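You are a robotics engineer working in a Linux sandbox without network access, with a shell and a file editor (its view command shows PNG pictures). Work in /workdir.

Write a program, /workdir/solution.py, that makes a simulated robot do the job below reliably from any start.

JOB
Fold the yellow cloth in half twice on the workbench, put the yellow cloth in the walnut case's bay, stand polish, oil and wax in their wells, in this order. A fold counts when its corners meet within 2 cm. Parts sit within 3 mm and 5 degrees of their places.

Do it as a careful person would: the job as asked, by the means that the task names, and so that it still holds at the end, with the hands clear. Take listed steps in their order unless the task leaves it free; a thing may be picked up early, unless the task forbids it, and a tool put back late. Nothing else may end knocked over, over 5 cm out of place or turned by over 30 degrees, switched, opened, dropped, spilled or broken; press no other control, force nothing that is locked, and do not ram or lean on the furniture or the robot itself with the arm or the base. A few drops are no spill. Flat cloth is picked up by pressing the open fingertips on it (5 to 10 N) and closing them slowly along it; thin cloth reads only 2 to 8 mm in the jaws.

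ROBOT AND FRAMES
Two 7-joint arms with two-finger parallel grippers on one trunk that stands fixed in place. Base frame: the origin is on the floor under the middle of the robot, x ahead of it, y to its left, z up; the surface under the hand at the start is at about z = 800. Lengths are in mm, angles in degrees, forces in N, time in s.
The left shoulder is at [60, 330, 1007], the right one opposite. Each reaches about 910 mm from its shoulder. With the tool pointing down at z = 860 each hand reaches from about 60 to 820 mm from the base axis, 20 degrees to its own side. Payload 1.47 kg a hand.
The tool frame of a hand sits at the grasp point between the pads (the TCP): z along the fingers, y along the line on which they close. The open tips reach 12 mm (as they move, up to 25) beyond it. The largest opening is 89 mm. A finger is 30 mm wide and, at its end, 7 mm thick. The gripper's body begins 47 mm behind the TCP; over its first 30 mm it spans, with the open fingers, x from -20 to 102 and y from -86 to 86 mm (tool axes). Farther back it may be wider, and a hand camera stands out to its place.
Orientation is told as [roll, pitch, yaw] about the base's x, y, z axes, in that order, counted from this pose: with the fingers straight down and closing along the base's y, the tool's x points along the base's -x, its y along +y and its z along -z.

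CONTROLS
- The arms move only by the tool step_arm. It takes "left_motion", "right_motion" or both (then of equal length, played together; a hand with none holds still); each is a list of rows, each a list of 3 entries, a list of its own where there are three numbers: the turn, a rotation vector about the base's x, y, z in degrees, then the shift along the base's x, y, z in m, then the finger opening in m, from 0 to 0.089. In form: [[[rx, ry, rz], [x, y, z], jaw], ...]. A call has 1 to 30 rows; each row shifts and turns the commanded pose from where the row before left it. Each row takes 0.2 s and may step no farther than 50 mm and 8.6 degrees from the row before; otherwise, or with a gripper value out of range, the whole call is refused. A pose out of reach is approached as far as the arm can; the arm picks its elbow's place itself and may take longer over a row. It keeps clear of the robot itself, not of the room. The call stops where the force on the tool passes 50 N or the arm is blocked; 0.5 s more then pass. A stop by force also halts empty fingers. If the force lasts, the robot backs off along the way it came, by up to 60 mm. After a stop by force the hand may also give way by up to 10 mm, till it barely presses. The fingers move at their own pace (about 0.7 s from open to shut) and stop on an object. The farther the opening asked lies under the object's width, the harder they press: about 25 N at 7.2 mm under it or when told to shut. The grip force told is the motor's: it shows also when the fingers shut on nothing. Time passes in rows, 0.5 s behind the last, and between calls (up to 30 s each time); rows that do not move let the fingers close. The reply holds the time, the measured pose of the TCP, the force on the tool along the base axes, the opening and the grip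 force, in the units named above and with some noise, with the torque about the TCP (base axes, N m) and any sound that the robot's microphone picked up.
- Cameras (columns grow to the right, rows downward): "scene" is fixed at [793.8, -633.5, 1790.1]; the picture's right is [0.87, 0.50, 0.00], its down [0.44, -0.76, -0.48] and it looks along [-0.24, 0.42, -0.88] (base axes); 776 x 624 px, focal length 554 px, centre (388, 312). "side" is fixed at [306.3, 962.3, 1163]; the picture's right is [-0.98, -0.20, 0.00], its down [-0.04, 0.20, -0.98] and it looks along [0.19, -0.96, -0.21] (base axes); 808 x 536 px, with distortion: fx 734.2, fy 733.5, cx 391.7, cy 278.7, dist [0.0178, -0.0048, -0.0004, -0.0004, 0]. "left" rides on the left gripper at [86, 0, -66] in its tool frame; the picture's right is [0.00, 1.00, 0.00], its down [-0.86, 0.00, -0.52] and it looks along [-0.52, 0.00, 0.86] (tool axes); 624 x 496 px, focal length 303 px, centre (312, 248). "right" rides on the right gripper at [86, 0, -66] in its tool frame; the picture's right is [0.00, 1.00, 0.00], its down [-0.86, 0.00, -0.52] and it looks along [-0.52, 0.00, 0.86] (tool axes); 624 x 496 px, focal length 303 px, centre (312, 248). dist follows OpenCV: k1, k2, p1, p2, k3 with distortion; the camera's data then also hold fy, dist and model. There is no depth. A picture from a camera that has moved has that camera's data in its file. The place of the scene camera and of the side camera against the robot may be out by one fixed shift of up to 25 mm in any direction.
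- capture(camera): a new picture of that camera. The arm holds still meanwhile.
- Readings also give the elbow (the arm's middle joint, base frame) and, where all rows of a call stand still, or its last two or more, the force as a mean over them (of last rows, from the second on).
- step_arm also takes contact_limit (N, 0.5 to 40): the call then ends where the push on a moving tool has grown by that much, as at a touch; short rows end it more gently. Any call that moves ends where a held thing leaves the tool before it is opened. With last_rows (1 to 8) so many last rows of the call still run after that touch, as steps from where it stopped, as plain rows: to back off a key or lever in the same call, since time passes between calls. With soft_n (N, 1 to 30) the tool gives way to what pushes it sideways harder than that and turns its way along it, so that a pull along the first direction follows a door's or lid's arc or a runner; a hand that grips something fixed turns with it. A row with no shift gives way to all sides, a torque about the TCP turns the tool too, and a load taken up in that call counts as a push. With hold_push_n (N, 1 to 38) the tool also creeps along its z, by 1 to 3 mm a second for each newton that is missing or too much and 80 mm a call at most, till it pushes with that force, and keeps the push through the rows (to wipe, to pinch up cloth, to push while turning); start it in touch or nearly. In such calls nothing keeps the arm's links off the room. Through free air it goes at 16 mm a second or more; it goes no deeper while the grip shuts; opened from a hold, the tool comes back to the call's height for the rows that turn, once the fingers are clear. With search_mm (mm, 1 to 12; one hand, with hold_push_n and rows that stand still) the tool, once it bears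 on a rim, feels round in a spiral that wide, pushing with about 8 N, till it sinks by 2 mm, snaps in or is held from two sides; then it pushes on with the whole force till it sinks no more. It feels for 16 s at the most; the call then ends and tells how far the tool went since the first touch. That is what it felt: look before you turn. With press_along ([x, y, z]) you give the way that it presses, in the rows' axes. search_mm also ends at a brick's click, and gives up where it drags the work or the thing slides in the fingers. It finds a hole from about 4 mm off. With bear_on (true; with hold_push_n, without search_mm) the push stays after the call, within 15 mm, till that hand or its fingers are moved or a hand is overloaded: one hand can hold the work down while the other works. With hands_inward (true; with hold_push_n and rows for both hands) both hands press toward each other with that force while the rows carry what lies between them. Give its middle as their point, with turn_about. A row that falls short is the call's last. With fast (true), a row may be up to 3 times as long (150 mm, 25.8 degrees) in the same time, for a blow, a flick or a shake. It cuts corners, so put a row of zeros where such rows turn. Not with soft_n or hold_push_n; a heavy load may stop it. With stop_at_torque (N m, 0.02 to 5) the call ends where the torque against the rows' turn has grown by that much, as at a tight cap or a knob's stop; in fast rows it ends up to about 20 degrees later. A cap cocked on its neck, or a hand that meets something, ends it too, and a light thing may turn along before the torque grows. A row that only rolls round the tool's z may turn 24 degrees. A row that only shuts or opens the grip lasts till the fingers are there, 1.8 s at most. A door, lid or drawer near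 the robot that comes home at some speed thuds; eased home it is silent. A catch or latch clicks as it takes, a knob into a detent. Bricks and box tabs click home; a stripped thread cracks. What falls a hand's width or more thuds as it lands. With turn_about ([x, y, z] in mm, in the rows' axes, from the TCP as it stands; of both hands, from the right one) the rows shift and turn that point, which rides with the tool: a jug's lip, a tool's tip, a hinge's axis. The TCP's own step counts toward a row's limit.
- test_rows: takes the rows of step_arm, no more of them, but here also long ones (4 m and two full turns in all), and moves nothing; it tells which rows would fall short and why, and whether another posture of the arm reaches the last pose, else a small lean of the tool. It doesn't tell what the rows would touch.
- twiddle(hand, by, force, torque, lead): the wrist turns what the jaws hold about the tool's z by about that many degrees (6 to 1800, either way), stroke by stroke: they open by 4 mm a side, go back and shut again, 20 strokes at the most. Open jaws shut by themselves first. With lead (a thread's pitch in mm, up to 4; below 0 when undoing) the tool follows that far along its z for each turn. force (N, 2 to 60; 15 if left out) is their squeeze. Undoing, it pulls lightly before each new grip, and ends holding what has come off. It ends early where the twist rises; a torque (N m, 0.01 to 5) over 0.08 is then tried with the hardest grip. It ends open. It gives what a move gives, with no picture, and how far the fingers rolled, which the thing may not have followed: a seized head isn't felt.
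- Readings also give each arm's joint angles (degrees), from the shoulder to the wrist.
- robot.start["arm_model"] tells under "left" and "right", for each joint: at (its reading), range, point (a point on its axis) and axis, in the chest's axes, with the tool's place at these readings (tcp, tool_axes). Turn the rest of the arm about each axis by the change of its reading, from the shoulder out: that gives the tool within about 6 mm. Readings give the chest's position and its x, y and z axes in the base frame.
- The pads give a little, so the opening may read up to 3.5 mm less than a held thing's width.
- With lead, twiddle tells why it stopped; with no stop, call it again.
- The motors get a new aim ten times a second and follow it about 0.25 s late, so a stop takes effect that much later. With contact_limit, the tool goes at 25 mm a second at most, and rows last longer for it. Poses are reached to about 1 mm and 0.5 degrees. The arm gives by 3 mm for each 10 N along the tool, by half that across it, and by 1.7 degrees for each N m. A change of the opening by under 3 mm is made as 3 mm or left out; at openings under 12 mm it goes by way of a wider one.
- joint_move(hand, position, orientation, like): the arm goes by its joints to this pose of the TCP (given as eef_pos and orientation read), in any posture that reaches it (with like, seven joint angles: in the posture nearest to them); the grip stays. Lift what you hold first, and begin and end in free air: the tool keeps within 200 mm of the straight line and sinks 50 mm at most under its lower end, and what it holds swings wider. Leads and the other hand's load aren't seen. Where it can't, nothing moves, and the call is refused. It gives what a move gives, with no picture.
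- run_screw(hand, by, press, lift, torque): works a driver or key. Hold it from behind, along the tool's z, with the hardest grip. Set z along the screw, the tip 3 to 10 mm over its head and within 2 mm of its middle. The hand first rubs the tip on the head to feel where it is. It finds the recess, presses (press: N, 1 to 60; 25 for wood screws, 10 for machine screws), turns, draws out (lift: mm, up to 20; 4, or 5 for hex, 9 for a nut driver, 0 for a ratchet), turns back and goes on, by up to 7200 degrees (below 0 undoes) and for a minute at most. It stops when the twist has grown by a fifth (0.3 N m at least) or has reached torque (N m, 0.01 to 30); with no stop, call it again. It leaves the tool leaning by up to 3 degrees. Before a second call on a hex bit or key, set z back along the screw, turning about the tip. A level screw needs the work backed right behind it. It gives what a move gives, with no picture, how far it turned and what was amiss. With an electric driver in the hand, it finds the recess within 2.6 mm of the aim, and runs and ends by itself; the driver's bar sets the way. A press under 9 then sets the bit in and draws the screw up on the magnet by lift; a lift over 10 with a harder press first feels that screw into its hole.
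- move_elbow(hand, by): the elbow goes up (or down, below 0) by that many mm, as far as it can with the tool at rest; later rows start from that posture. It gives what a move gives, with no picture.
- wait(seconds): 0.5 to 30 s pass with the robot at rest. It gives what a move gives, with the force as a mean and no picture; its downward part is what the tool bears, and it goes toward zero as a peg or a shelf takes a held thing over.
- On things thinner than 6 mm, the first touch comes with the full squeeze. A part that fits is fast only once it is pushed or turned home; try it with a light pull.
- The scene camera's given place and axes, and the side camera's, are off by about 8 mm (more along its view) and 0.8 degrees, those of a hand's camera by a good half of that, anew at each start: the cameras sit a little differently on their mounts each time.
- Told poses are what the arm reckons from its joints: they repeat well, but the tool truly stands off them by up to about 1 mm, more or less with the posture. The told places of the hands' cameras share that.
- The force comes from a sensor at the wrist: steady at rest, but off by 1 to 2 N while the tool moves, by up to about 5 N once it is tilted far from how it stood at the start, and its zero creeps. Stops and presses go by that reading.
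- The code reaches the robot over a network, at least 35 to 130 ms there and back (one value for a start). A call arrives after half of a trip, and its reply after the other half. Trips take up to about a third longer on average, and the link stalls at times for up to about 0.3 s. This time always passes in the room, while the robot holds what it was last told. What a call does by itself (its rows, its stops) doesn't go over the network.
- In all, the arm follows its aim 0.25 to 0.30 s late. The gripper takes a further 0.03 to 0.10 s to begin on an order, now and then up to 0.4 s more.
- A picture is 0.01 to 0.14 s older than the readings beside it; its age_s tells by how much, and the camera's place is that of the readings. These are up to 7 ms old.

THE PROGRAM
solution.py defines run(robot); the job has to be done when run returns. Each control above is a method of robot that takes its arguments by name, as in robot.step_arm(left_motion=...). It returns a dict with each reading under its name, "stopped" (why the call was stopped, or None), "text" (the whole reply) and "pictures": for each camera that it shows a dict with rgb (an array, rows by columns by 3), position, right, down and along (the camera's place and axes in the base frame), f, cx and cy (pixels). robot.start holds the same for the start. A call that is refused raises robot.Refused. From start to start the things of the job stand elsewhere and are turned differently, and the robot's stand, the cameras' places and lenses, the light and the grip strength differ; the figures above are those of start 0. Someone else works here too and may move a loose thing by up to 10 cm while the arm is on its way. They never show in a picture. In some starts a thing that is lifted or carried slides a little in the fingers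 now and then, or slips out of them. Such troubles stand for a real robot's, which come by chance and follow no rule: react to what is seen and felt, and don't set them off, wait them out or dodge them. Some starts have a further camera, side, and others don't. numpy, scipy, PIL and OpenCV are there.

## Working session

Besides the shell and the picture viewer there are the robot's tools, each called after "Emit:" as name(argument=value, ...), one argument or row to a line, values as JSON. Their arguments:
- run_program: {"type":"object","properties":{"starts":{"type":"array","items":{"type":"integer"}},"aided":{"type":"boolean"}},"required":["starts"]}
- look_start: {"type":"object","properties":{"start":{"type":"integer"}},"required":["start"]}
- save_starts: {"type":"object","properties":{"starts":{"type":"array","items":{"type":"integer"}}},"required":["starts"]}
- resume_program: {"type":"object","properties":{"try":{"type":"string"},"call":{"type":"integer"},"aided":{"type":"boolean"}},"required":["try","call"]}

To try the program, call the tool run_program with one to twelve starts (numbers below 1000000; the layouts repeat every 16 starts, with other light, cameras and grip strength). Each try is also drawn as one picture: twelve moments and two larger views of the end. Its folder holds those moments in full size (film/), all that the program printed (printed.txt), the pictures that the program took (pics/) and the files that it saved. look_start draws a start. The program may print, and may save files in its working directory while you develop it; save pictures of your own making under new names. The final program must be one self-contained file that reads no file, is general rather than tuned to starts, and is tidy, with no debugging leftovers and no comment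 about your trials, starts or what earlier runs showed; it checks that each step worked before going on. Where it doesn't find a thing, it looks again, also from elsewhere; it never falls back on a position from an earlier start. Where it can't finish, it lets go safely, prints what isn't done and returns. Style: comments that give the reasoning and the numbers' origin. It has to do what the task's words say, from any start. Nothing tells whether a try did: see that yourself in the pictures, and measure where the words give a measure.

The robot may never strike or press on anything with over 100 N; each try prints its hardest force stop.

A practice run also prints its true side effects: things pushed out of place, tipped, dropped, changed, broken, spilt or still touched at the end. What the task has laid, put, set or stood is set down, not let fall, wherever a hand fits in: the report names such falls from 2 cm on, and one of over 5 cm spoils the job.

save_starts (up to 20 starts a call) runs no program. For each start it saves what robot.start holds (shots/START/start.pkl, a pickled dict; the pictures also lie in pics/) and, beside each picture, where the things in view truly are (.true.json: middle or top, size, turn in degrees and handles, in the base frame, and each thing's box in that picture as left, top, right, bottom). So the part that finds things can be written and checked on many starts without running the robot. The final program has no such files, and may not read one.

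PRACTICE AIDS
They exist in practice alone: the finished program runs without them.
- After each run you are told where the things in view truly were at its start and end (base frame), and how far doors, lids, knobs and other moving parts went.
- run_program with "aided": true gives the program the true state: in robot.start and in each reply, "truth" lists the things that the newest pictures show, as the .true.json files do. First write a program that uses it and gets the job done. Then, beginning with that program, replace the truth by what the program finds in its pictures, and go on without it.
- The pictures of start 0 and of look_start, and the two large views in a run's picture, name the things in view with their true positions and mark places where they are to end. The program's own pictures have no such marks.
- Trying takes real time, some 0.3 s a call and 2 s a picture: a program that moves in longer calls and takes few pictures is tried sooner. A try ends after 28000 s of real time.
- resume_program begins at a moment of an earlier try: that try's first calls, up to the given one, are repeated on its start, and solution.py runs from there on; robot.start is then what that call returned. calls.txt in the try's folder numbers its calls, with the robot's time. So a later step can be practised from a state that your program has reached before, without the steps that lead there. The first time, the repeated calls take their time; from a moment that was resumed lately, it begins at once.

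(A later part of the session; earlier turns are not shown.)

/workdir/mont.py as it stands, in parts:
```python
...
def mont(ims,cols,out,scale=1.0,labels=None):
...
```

View /workdir/v/b.png

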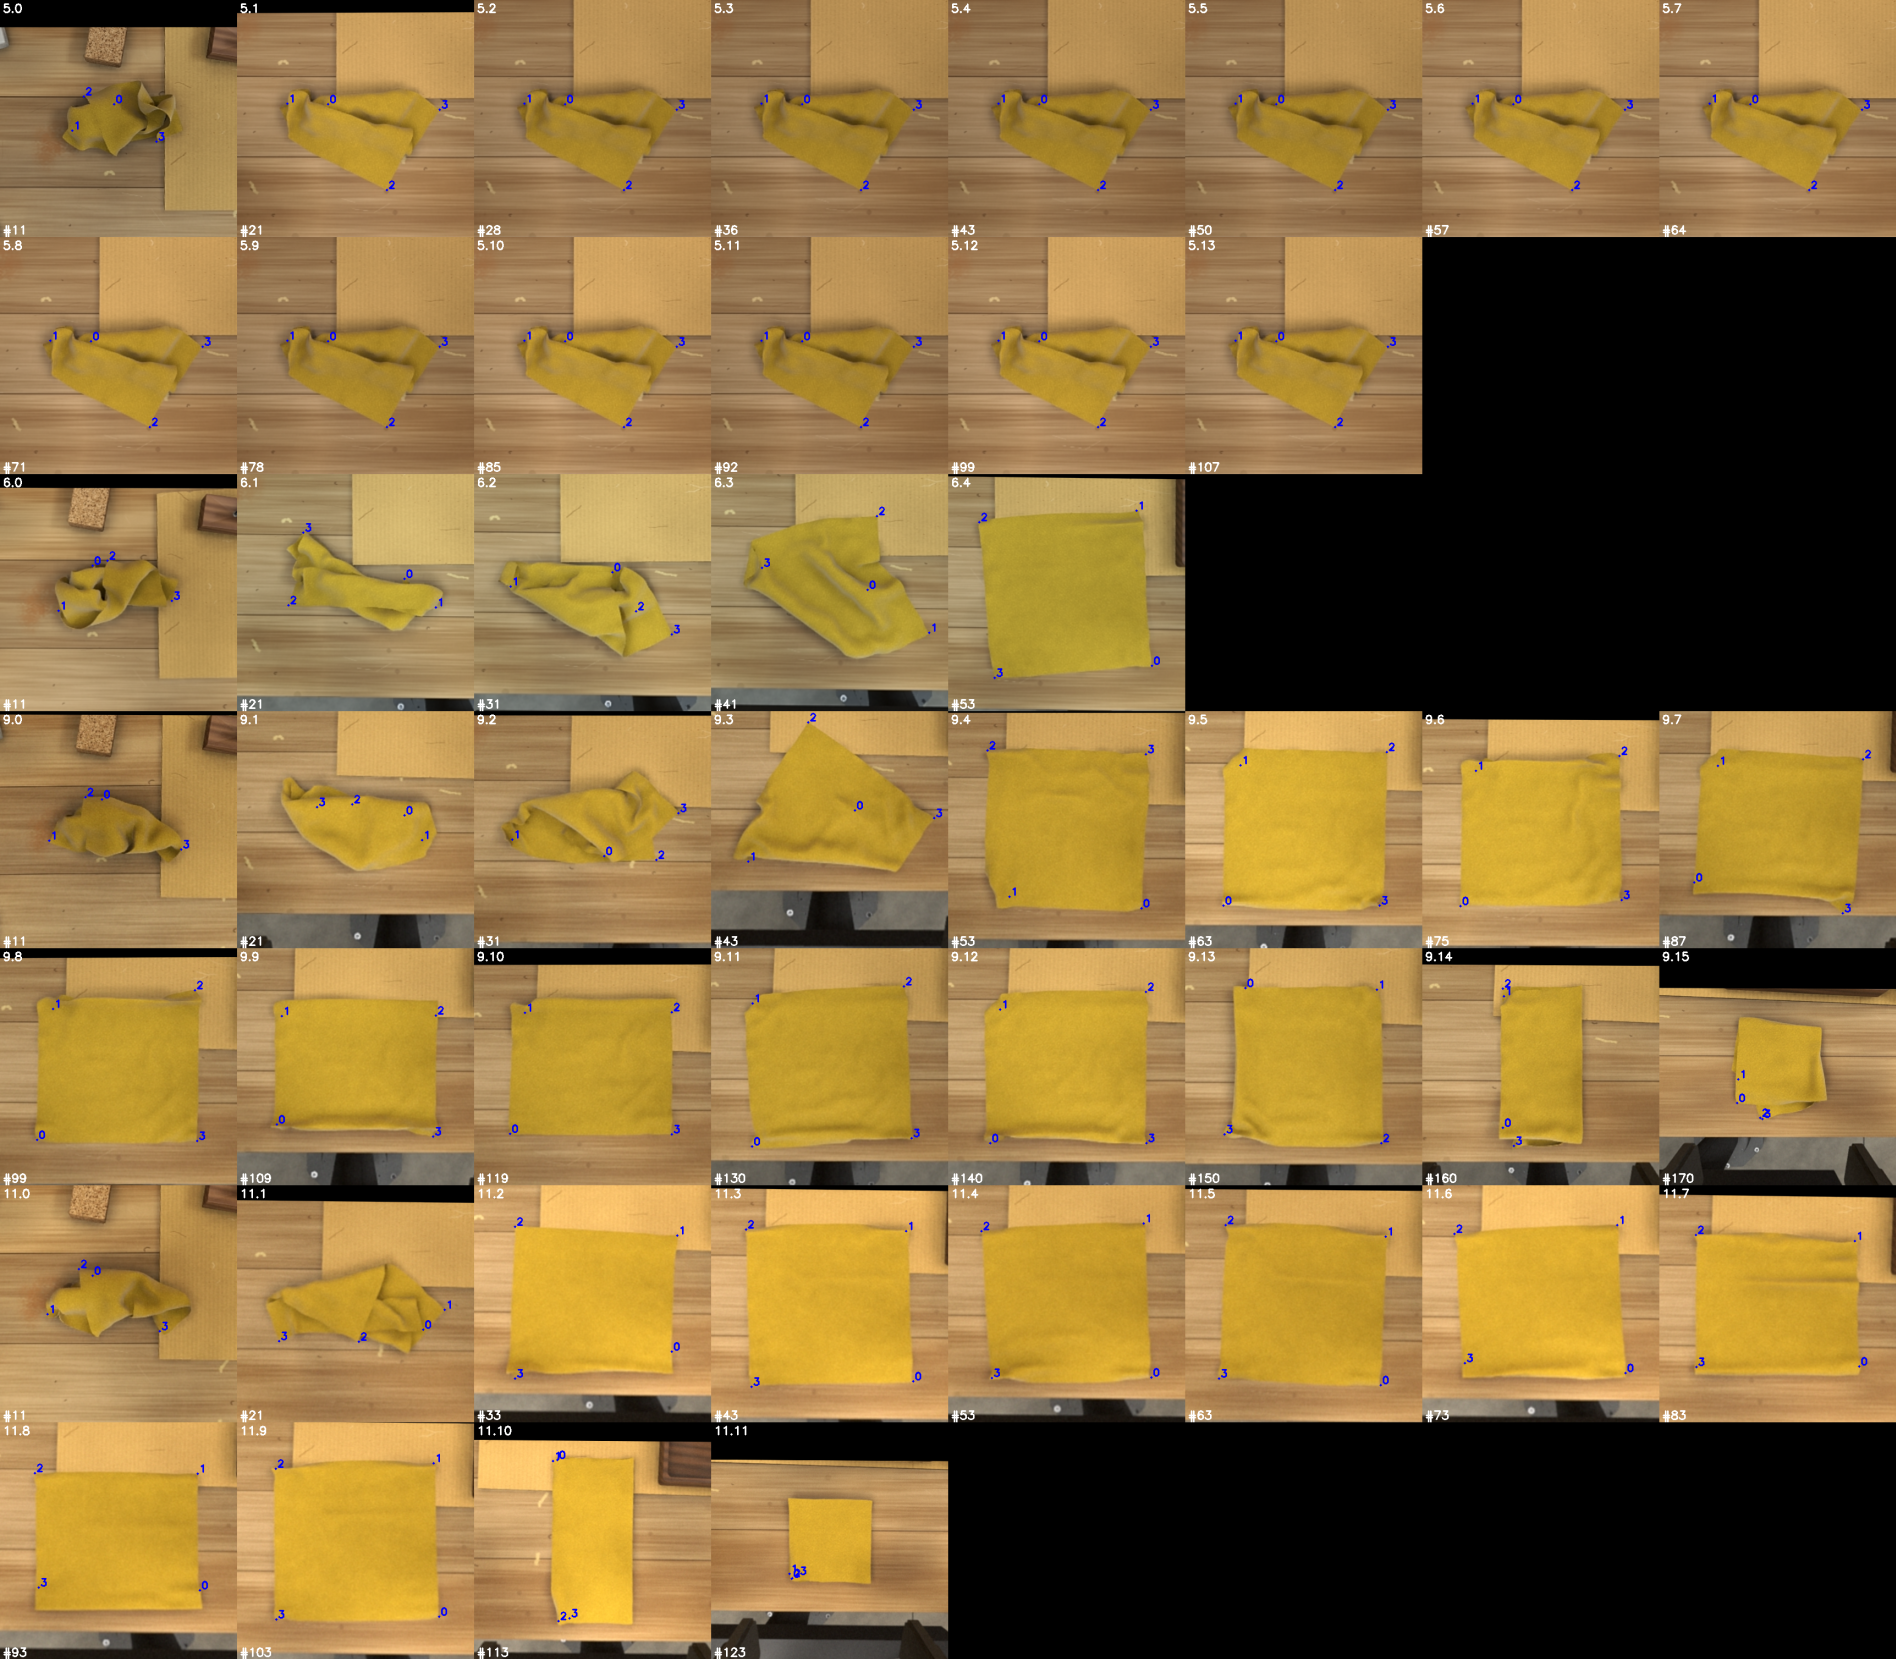

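View /workdir/v/a.png

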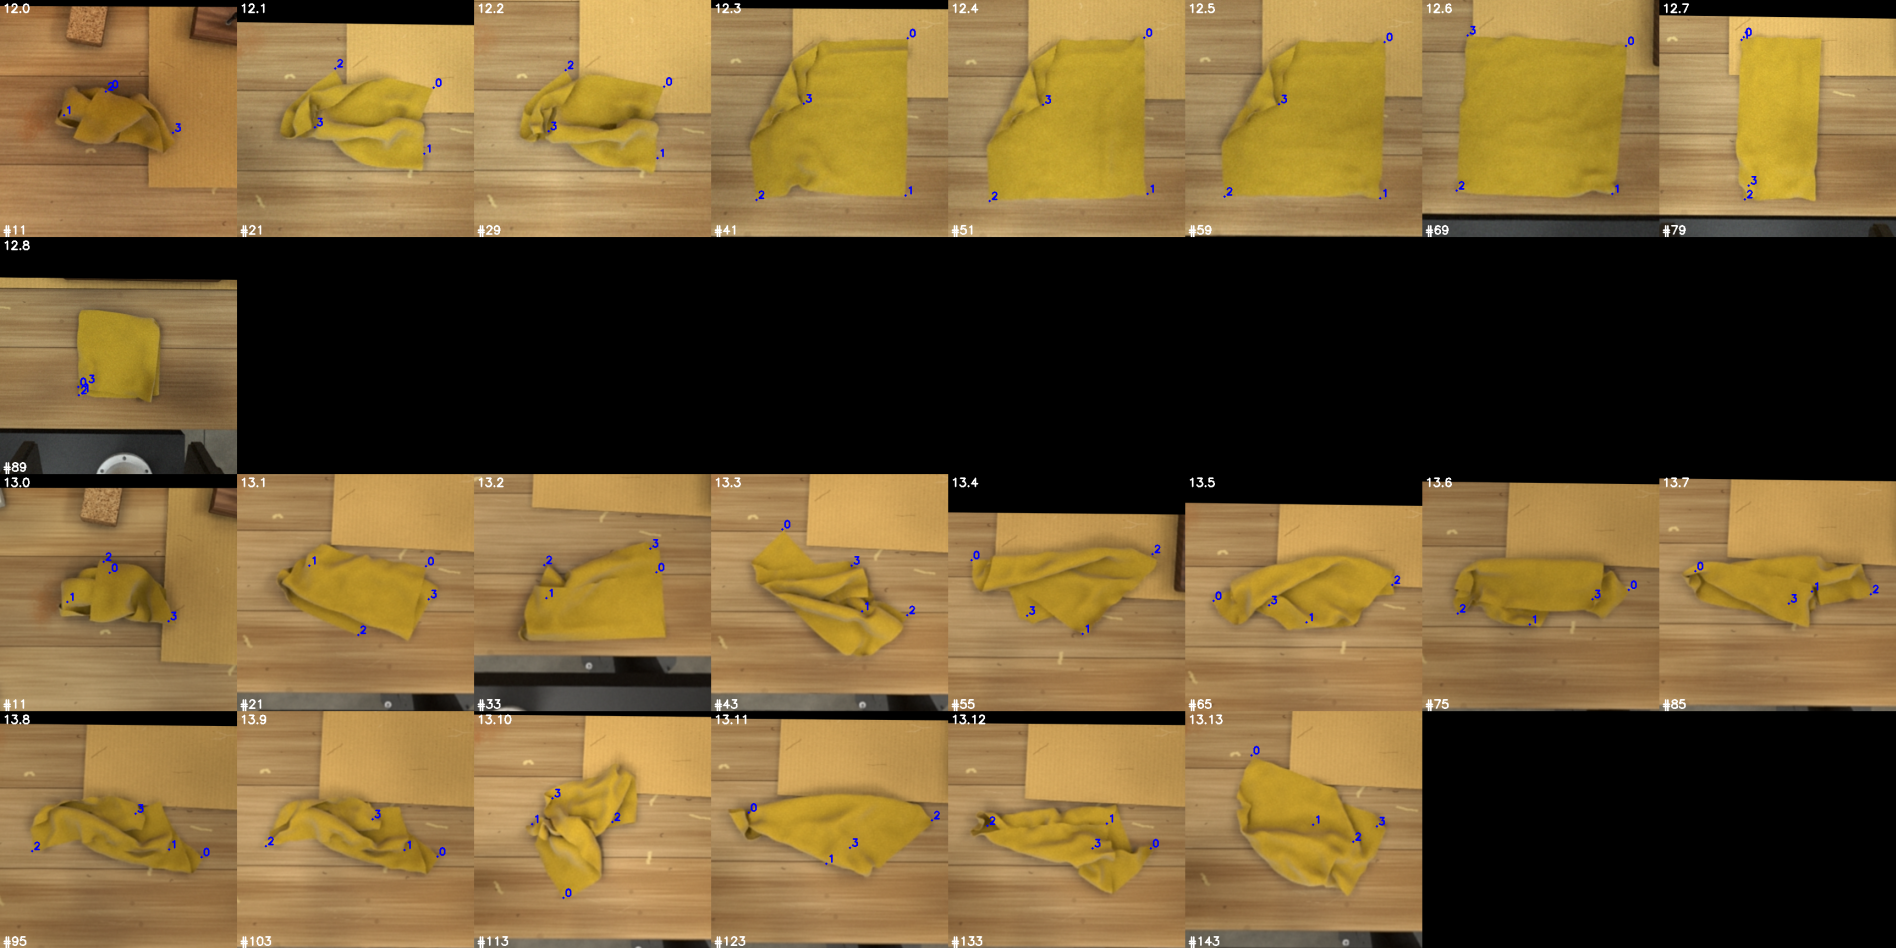

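```bash
cd /workdir && sed -n '/^#21 /,/^#27 /p' runs/016_start5/log.txt | cut -c1-260; echo; sed -n '/^#53 /,$p' runs/016_start6/log.txt | cut -c1-260; echo; sed -n '/^#84 /,/^#99 /p' runs/016_start0/log.txt | cut -c1-200
```

```text
#21 cap right [[496, 135, 801], [497, 209, 801], [340, 28, 801], [486, -68, 801]] 0.38 839.0
  dist 10:74
pair 1.67 False [([435, 205], np.float64(0.0)), ([343, 30], np.float64(1.0))]
#22 t=57.0(5s) l[453.4, 178.9, 887.5] [0, -1, -118] F[-0.4, 7.0, -0.8] w36.0 g0| r[377.3, 36.6, 889.7] [-1, 1, -118] F[0.1, -7.4, 0.3] w36.0 g0| 
#23 t=57.9(2s) l[453.1, 178.6, 887.2] [0, -1, -118] F[-0.3, 6.7, -0.9] w36.0 g0| r[376.8, 36.9, 889.3] [-1, 1, -118] F[-0.1, -6.6, 1.3] w36.0 g0| 
#24 t=58.9(2s) l[453.1, 178.6, 887.2] [0, -1, -118] F[-0.2, 6.8, -1.0] w36.0 g0| r[376.8, 36.8, 889.3] [-1, 1, -118] F[-0.1, -7.0, 1.0] w36.0 g0| 
#25 t=59.8(1s) l[453.1, 178.6, 887.2] [0, -1, -118] F[-0.2, 6.8, -1.1] w36.0 g0| r[376.8, 36.8, 889.3] [-1, 1, -118] F[-0.2, -7.0, 1.2] w36.0 g0| 
#26 t=61.1(2s) l[453.2, 178.6, 963.2] [0, -1, -118] F[0.1, 6.3, -0.5] w36.0 g0| r[376.7, 37.1, 964.0] [0, 1, -118] F[-0.2, -6.4, 0.0] w36.0 g0| 
#27 t=63.4(4s) l[330.3, 414.5, 1079.2] [0, 0, -118] F[0.0, -0.3, 0.2] w36.0 g0| r[408.0, 84.4, 1191.9] [0, 17, -180] F[0.1, 0.0, -0.2] w88.7 g0| 

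#53 cap right [[333, -40, 804], [615, -12, 806], [594, 274, 801], [311, 246, 801]] 0.96 817.0
  dist
flat? 1.0 [294, 286, 279, 294] [1, 1, 2, 2] [10, 9, 1, 7]
#54 t=141.6(9s) l[457.0, 241.3, 889.3] [0, 0, 94] F[0.5, -0.1, 0.5] w42.1 g0| r[476.5, -10.1, 888.7] [0, 0, 95] F[-0.2, -0.1, 0.0] w43.6 g0| 
#55 t=142.8(4s) l[456.9, 241.9, 835.8] [0, 0, 95] F[0.4, -0.5, 0.4] w42.1 g0| r[476.2, -10.0, 835.6] [0, 0, 95] F[-0.1, -0.1, -0.3] w43.6 g0| 
#56 t=144.6(8s) l[457.5, 241.5, 824.6] [0, 0, 95] F[-1.0, 0.2, 6.6] w42.5 g0| r[477.8, -9.1, 828.2] [0, 0, 95] F[0.1, -0.3, 5.6] w43.9 g1| 
#57 t=155.2(67s) l[457.7, 241.3, 825.2] [0, 0, 95] F[-0.7, -1.2, 6.5] w2.2 g11| r[476.9, -9.0, 825.7] [0, 0, 95] F[-0.9, -0.3, 6.0] w0.7 g1| 
#58 t=156.0(7s) l[456.7, 242.0, 842.5] [0, 0, 95] F[0.0, -0.6, 0.4] w2.2 g11| r[476.3, -10.8, 842.2] [0, 0, 95] F[-0.4, 0.0, -0.4] w0.7 g0| 
#59 t=157.6(7s) l[457.1, 242.3, 917.1] [0, 0, 95] F[0.2, -0.5, 0.2] w36.0 g0| r[476.4, -10.1, 917.6] [0, 0, 95] F[-0.3, -0.1, -0.5] w35.6 g0| 

#84 cap right [[508, 187, 805], [240, 140, 804], [252, -34, 801], [490, -42, 819]] 0.77 822.0
  dist
flat? 0.79 [264, 266, 236, 262] [1, 1, 11, 4] [13, 3, 1, 5]
pair 2.32 False [([510, 184], np.float64(0.9)), ([246, 164], np.float64(0.6))]
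#85 t=204.9(6s) l[488.7, 160.3, 889.4] [0, 0, -175] F[0.1, -0.4, -0.2] w36.0 g0| r[272.9, 143.2, 890.0] [0, 0, -176] F[-0.2, 0.0, -0.5] w35.5 g0| 
#86 t=205.9(3s) l[488.0, 161.0, 835.5] [0, 0, -175] F[-0.4, -0.2, -0.6] w36.0 g0| r[273.3, 143.2, 836.2] [0, 0, -176] F[-0.3, 0.0, 0.2] w35.5 g0| 
#87 t=207.8(12s) l[489.7, 159.9, 828.7] [0, 0, -176] F[-0.5, -0.7, 5.7] w36.4 g0| r[273.2, 143.9, 825.6] [0, 0, -176] F[-0.9, -1.8, 7.3] w36.0 g1| 
#88 t=209.7(16s) l[489.2, 159.6, 828.9] [0, 0, -176] F[-1.4, -1.3, 6.2] w0.0 g20| r[274.9, 144.5, 827.8] [0, 1, -176] F[0.2, -2.0, 6.8] w5.3 g18| 
#89 t=210.5(7s) l[488.1, 160.8, 842.6] [0, -1, -176] F[-0.2, -0.4, -0.5] w0.0 g20| r[273.4, 143.1, 841.4] [0, 0, -176] F[-0.4, -0.3, -0.3] w2.0 g10| 
#90 t=212.3(7s) l[488.5, 160.7, 918.2] [0, 0, -176] F[-0.6, -0.3, -0.3] w36.0 g0| r[273.2, 142.8, 916.8] [0, 0, -176] F[-0.7, -0.2, -0.4] w36.0 g0| 
#91 t=214.5(5s) l[329.7, 382.7, 1081.1] [0, 0, -176] F[-0.3, -0.2, -0.2] w36.0 g0| r[323.1, 52.3, 1191.2] [0, 18, 180] F[-0.5, 0.0, -0.4] w88.7 g0| 
#92 cap right [[492, 208, 806], [238, 144, 801], [241, -19, 801], [488, -21, 819]] 0.78 821.0
  dist
pair 2.49 False [([494, 206], np.float64(0.8)), ([242, 170], np.float64(0.5))]
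#93 t=217.2(4s) l[473.0, 181.5, 891.5] [0, 0, -172] F[0.3, -0.4, -0.1] w36.0 g0| r[267.6, 147.1, 888.9] [0, 0, -172] F[-0.4, -0.4, -0.3] w35.5 g0| 
#94 t=218.3(3s) l[473.2, 182.1, 837.3] [0, 0, -172] F[-0.1, -0.2, 0.5] w36.0 g0| r[268.0, 147.0, 834.8] [0, 0, -172] F[-1.2, -0.1, -0.1] w35.5 g0| 
#95 t=220.1(9s) l[474.4, 180.9, 828.8] [0, 0, -172] F[-1.0, -0.5, 6.9] w36.4 g0| r[268.2, 148.1, 825.5] [0, 0, -172] F[-0.5, -2.1, 7.3] w36.0 g1| 
#96 t=226.4(44s) l[473.7, 181.5, 825.6] [0, 0, -172] F[-1.9, 0.2, 5.8] w1.5 g2| r[269.3, 148.7, 826.3] [0, 0, -172] F[-0.1, -0.7, 6.9] w2.4 g8| 
#97 t=227.8(10s) l[472.7, 181.2, 843.9] [0, 0, -172] F[-0.3, -0.3, -0.1] w0.0 g20| r[268.3, 147.2, 841.5] [0, 0, -172] F[-0.2, -0.4, -0.2] w2.0 g7| 
#98 t=229.7(10s) l[472.9, 181.3, 918.2] [0, 0, -172] F[-0.4, -0.5, 0.2] w36.0 g0| r[267.5, 147.1, 916.9] [0, 0, -172] F[-0.3, -0.2, -0.2] w36.0 g0| 
#99 t=231.9(4s) l[330.1, 395.9, 1081.5] [0, 0, -172] F[-0.2, -0.8, 0.3] w36.0 g0| r[310.4, 65.7, 1191.7] [0, 17, -180] F[-0.1, -0.2, 0.2] w88.7 g0| 
```

```bash
cd /workdir && grep -h "^flat" runs/016_start{9,11,1,4,6,12}/log.txt | awk '$2>0.8' | cut -c1-100; grep -l "left the tool" runs/016_*/log.txt; grep -h "left the tool" runs/016_*/log.txt | cut -c1-200
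```

```text
flat? 0.98 [285, 282, 289, 294] [11, 3, 2, 4] [9, 22, 7, 6]
flat? 0.99 [286, 289, 289, 292] [3, 5, 1, 1] [22, 6, 20, 1]
flat? 0.91 [264, 291, 261, 284] [0, 4, 2, 13] [4, 3, 14, 1]
flat? 0.9 [259, 291, 256, 292] [2, 8, 1, 1] [23, 1, 2, 3]
flat? 0.91 [265, 290, 256, 290] [3, 2, 1, 13] [7, 8, 7, 4]
flat? 0.82 [237, 289, 231, 292] [1, 8, 2, 2] [8, 11, 1, 1]
flat? 0.86 [247, 295, 245, 287] [2, 1, 2, 5] [10, 6, 3, 2]
flat? 0.96 [283, 289, 272, 293] [4, 3, 3, 1] [23, 9, 1, 4]
flat? 0.92 [255, 287, 279, 295] [1, 2, 3, 3] [26, 0, 1, 4]
flat? 0.91 [261, 285, 268, 292] [1, 9, 14, 1] [8, 1, 16, 12]
flat? 0.89 [267, 291, 243, 290] [1, 4, 1, 0] [3, 2, 3, 0]
flat? 1.0 [289, 292, 287, 293] [1, 0, 2, 9] [14, 1, 3, 10]
flat? 0.98 [279, 289, 292, 295] [1, 8, 1, 3] [7, 8, 14, 6]
flat? 0.98 [289, 292, 282, 290] [2, 4, 1, 9] [15, 4, 8, 5]
flat? 0.94 [257, 292, 281, 292] [1, 4, 1, 3] [7, 1, 4, 5]
flat? 0.87 [257, 292, 238, 292] [1, 1, 3, 6] [6, 2, 0, 0]
flat? 0.87 [252, 293, 245, 290] [0, 0, 2, 2] [6, 1, 0, 2]
flat? 0.99 [286, 295, 290, 290] [0, 1, 1, 8] [9, 9, 7, 10]
flat? 0.94 [287, 268, 285, 290] [2, 7, 13, 1] [6, 3, 17, 0]
flat? 0.97 [291, 293, 271, 287] [2, 4, 1, 1] [4, 8, 0, 8]
flat? 0.84 [282, 239, 248, 302] [1, 26, 41, 1] [2, 11, 28, 10]
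flat? 0.85 [264, 273, 254, 285] [1, 1, 8, 13] [4, 2, 14, 31]
flat? 0.95 [287, 291, 269, 286] [1, 8, 4, 4] [4, 4, 9, 1]
flat? 1.0 [294, 286, 279, 294] [1, 1, 2, 2] [10, 9, 1, 7]
flat? 0.82 [253, 310, 313, 215] [24, 16, 1, 34] [4, 35, 7, 24]
flat? 0.97 [291, 289, 277, 289] [3, 13, 2, 5] [5, 12, 12, 3]
runs/016_start4/log.txt
#31 t=62.9(16s) l[704.2, 418.7, 1149.3] [15, 2, -90] F[0.0, -0.2, 0.0] w10.8 g23| r[705.0, 144.7, 1151.1] [39, 25, -81] F[-0.4, 0.5, -0.3] w0.0 g0| stopped in row 5 (right hand): the held thing left t
```

```bash
cd /workdir && for s in 0 1 4 9 11 12; do echo "== $s"; sed -n '/^FOLD1/,$p' runs/016_start$s/log.txt | grep -E "^#.* t=" | sed -n '4,6p' | cut -c1-150; done; python3 - <<'E'
import cv2,mont,glob
ims=[];lab=[]
for s in (1,4,9,11,12):
    fs=sorted(glob.glob(f'runs/016_start{s}/L*.png'))[-3:]
    ims+=[cv2.imread(f)[40:390,40:390] for f in fs]; lab+=[s]*3
ims=[ims[3*i+k] for k in range(3) for i in range(5)]
mont.mont(ims,5,'v/a.png',1.0,[1,4,9,11,12]*3)
E
```

```text
== 0
#140 t=330.2(1s) l[380.8, 145.6, 889.1] [-1, -2, -75] F[2.5, 16.7, -0.2] w42.3 g0| r[402.2, 42.9, 888.8] [-1, -2, 103] F[-3.3, -16.8, -0.3] w44.4 g0| 
#141 t=331.1(1s) l[380.8, 145.6, 889.1] [-1, -2, -75] F[2.4, 17.0, 0.0] w42.3 g0| r[402.2, 42.9, 888.8] [-1, -2, 103] F[-3.2, -16.9, -0.2] w44.4 g0| 
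#142 t=332.5(2s) l[381.0, 145.4, 964.4] [-1, -2, -75] F[1.5, 16.7, -0.3] w36.4 g0| r[403.0, 43.0, 963.6] [0, -2, 103] F[-2.0, -17.1, -0.6] w36.4 g0| 
== 1
#76 t=194.1(11s) l[384.5, 75.1, 825.5] [0, -1, -91] F[-3.2, 7.3, 11.5] w43.2 g2| r[384.6, -31.3, 825.6] [0, -1, 89] F[1.0, -5.6, 4.0] w44.3 g1| 
#77 t=200.5(50s) l[384.6, 75.4, 826.9] [0, -1, -90] F[1.3, 4.6, 4.3] w2.4 g6| r[385.4, -31.0, 826.5] [0, -1, 89] F[0.8, -5.7, 5.9] w2.4 g22| 
#78 t=201.3(7s) l[383.9, 75.2, 842.6] [0, -1, -90] F[-0.1, 4.0, -0.3] w2.4 g5| r[383.7, -31.7, 842.4] [0, 0, 89] F[0.3, -4.3, 0.2] w2.4 g22| 
== 4
#88 t=199.4(16s) l[431.5, 241.2, 825.7] [0, 0, -89] F[0.1, 1.3, 7.4] w44.0 g0| r[432.7, 131.5, 825.1] [0, 0, 91] F[-0.5, -1.9, 6.4] w44.4 g1| 
#89 t=205.8(72s) l[431.6, 241.4, 827.0] [0, 0, -89] F[-0.3, 2.2, 6.1] w4.8 g8| r[432.7, 132.2, 826.4] [0, 0, 91] F[-0.9, -1.1, 5.9] w3.6 g4| 
#90 t=206.8(11s) l[429.4, 241.2, 842.9] [0, 0, -89] F[-0.2, 0.6, 0.1] w4.8 g8| r[432.1, 131.0, 841.3] [0, 0, 91] F[0.6, 0.8, 0.1] w3.6 g4| 
== 9
#163 t=437.3(17s) l[478.0, 78.3, 825.2] [0, 0, -89] F[0.1, 0.0, 7.1] w45.6 g1| r[480.7, -33.8, 825.0] [0, 0, 92] F[-0.9, -1.1, 6.0] w44.4 g1| 
#164 t=443.7(65s) l[477.6, 78.2, 826.8] [0, 0, -89] F[-0.1, -0.1, 6.2] w11.6 g25| r[480.7, -32.6, 827.5] [0, 0, 92] F[-0.7, 0.1, 6.3] w4.8 g4| 
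#165 t=444.5(5s) l[476.2, 79.7, 842.6] [0, 0, -89] F[0.8, 0.1, -0.3] w11.2 g25| r[479.7, -34.1, 841.4] [0, 0, 92] F[-0.2, 0.0, -0.1] w4.4 g3| 
== 11
#116 t=321.5(12s) l[435.7, 100.2, 825.5] [0, 0, -91] F[-0.3, 4.6, 9.0] w44.4 g1| r[435.7, -9.1, 825.2] [0, 0, 89] F[-0.3, -3.6, 2.6] w44.0 g0| 
#117 t=332.3(64s) l[436.6, 100.0, 826.7] [0, -1, -90] F[0.1, 4.2, 6.0] w4.8 g6| r[436.2, -8.6, 826.6] [0, -1, 89] F[-1.2, -4.6, 6.6] w3.7 g9| 
#118 t=333.2(9s) l[434.8, 99.8, 841.5] [0, -1, -91] F[-0.7, 2.8, 0.7] w4.8 g6| r[434.4, -9.5, 841.0] [0, 0, 89] F[0.3, -3.0, -1.2] w3.7 g9| 
== 12
#82 t=192.1(16s) l[378.1, 86.3, 824.8] [0, 0, -89] F[-1.0, 1.3, 9.5] w44.5 g1| r[379.3, -29.9, 825.6] [0, 0, 91] F[-1.4, -1.5, 10.1] w41.3 g2| 
#83 t=198.4(62s) l[377.9, 86.0, 826.3] [0, 0, -89] F[-1.1, 1.7, 9.6] w3.5 g4| r[379.5, -29.7, 826.5] [0, 0, 91] F[-0.3, -0.6, 8.5] w2.0 g28| 
#84 t=199.3(7s) l[375.9, 87.3, 843.9] [0, 0, -89] F[-0.2, -2.1, -0.4] w3.5 g4| r[378.4, -30.4, 842.7] [0, 0, 91] F[-0.4, 2.2, -0.2] w2.0 g28| 
```

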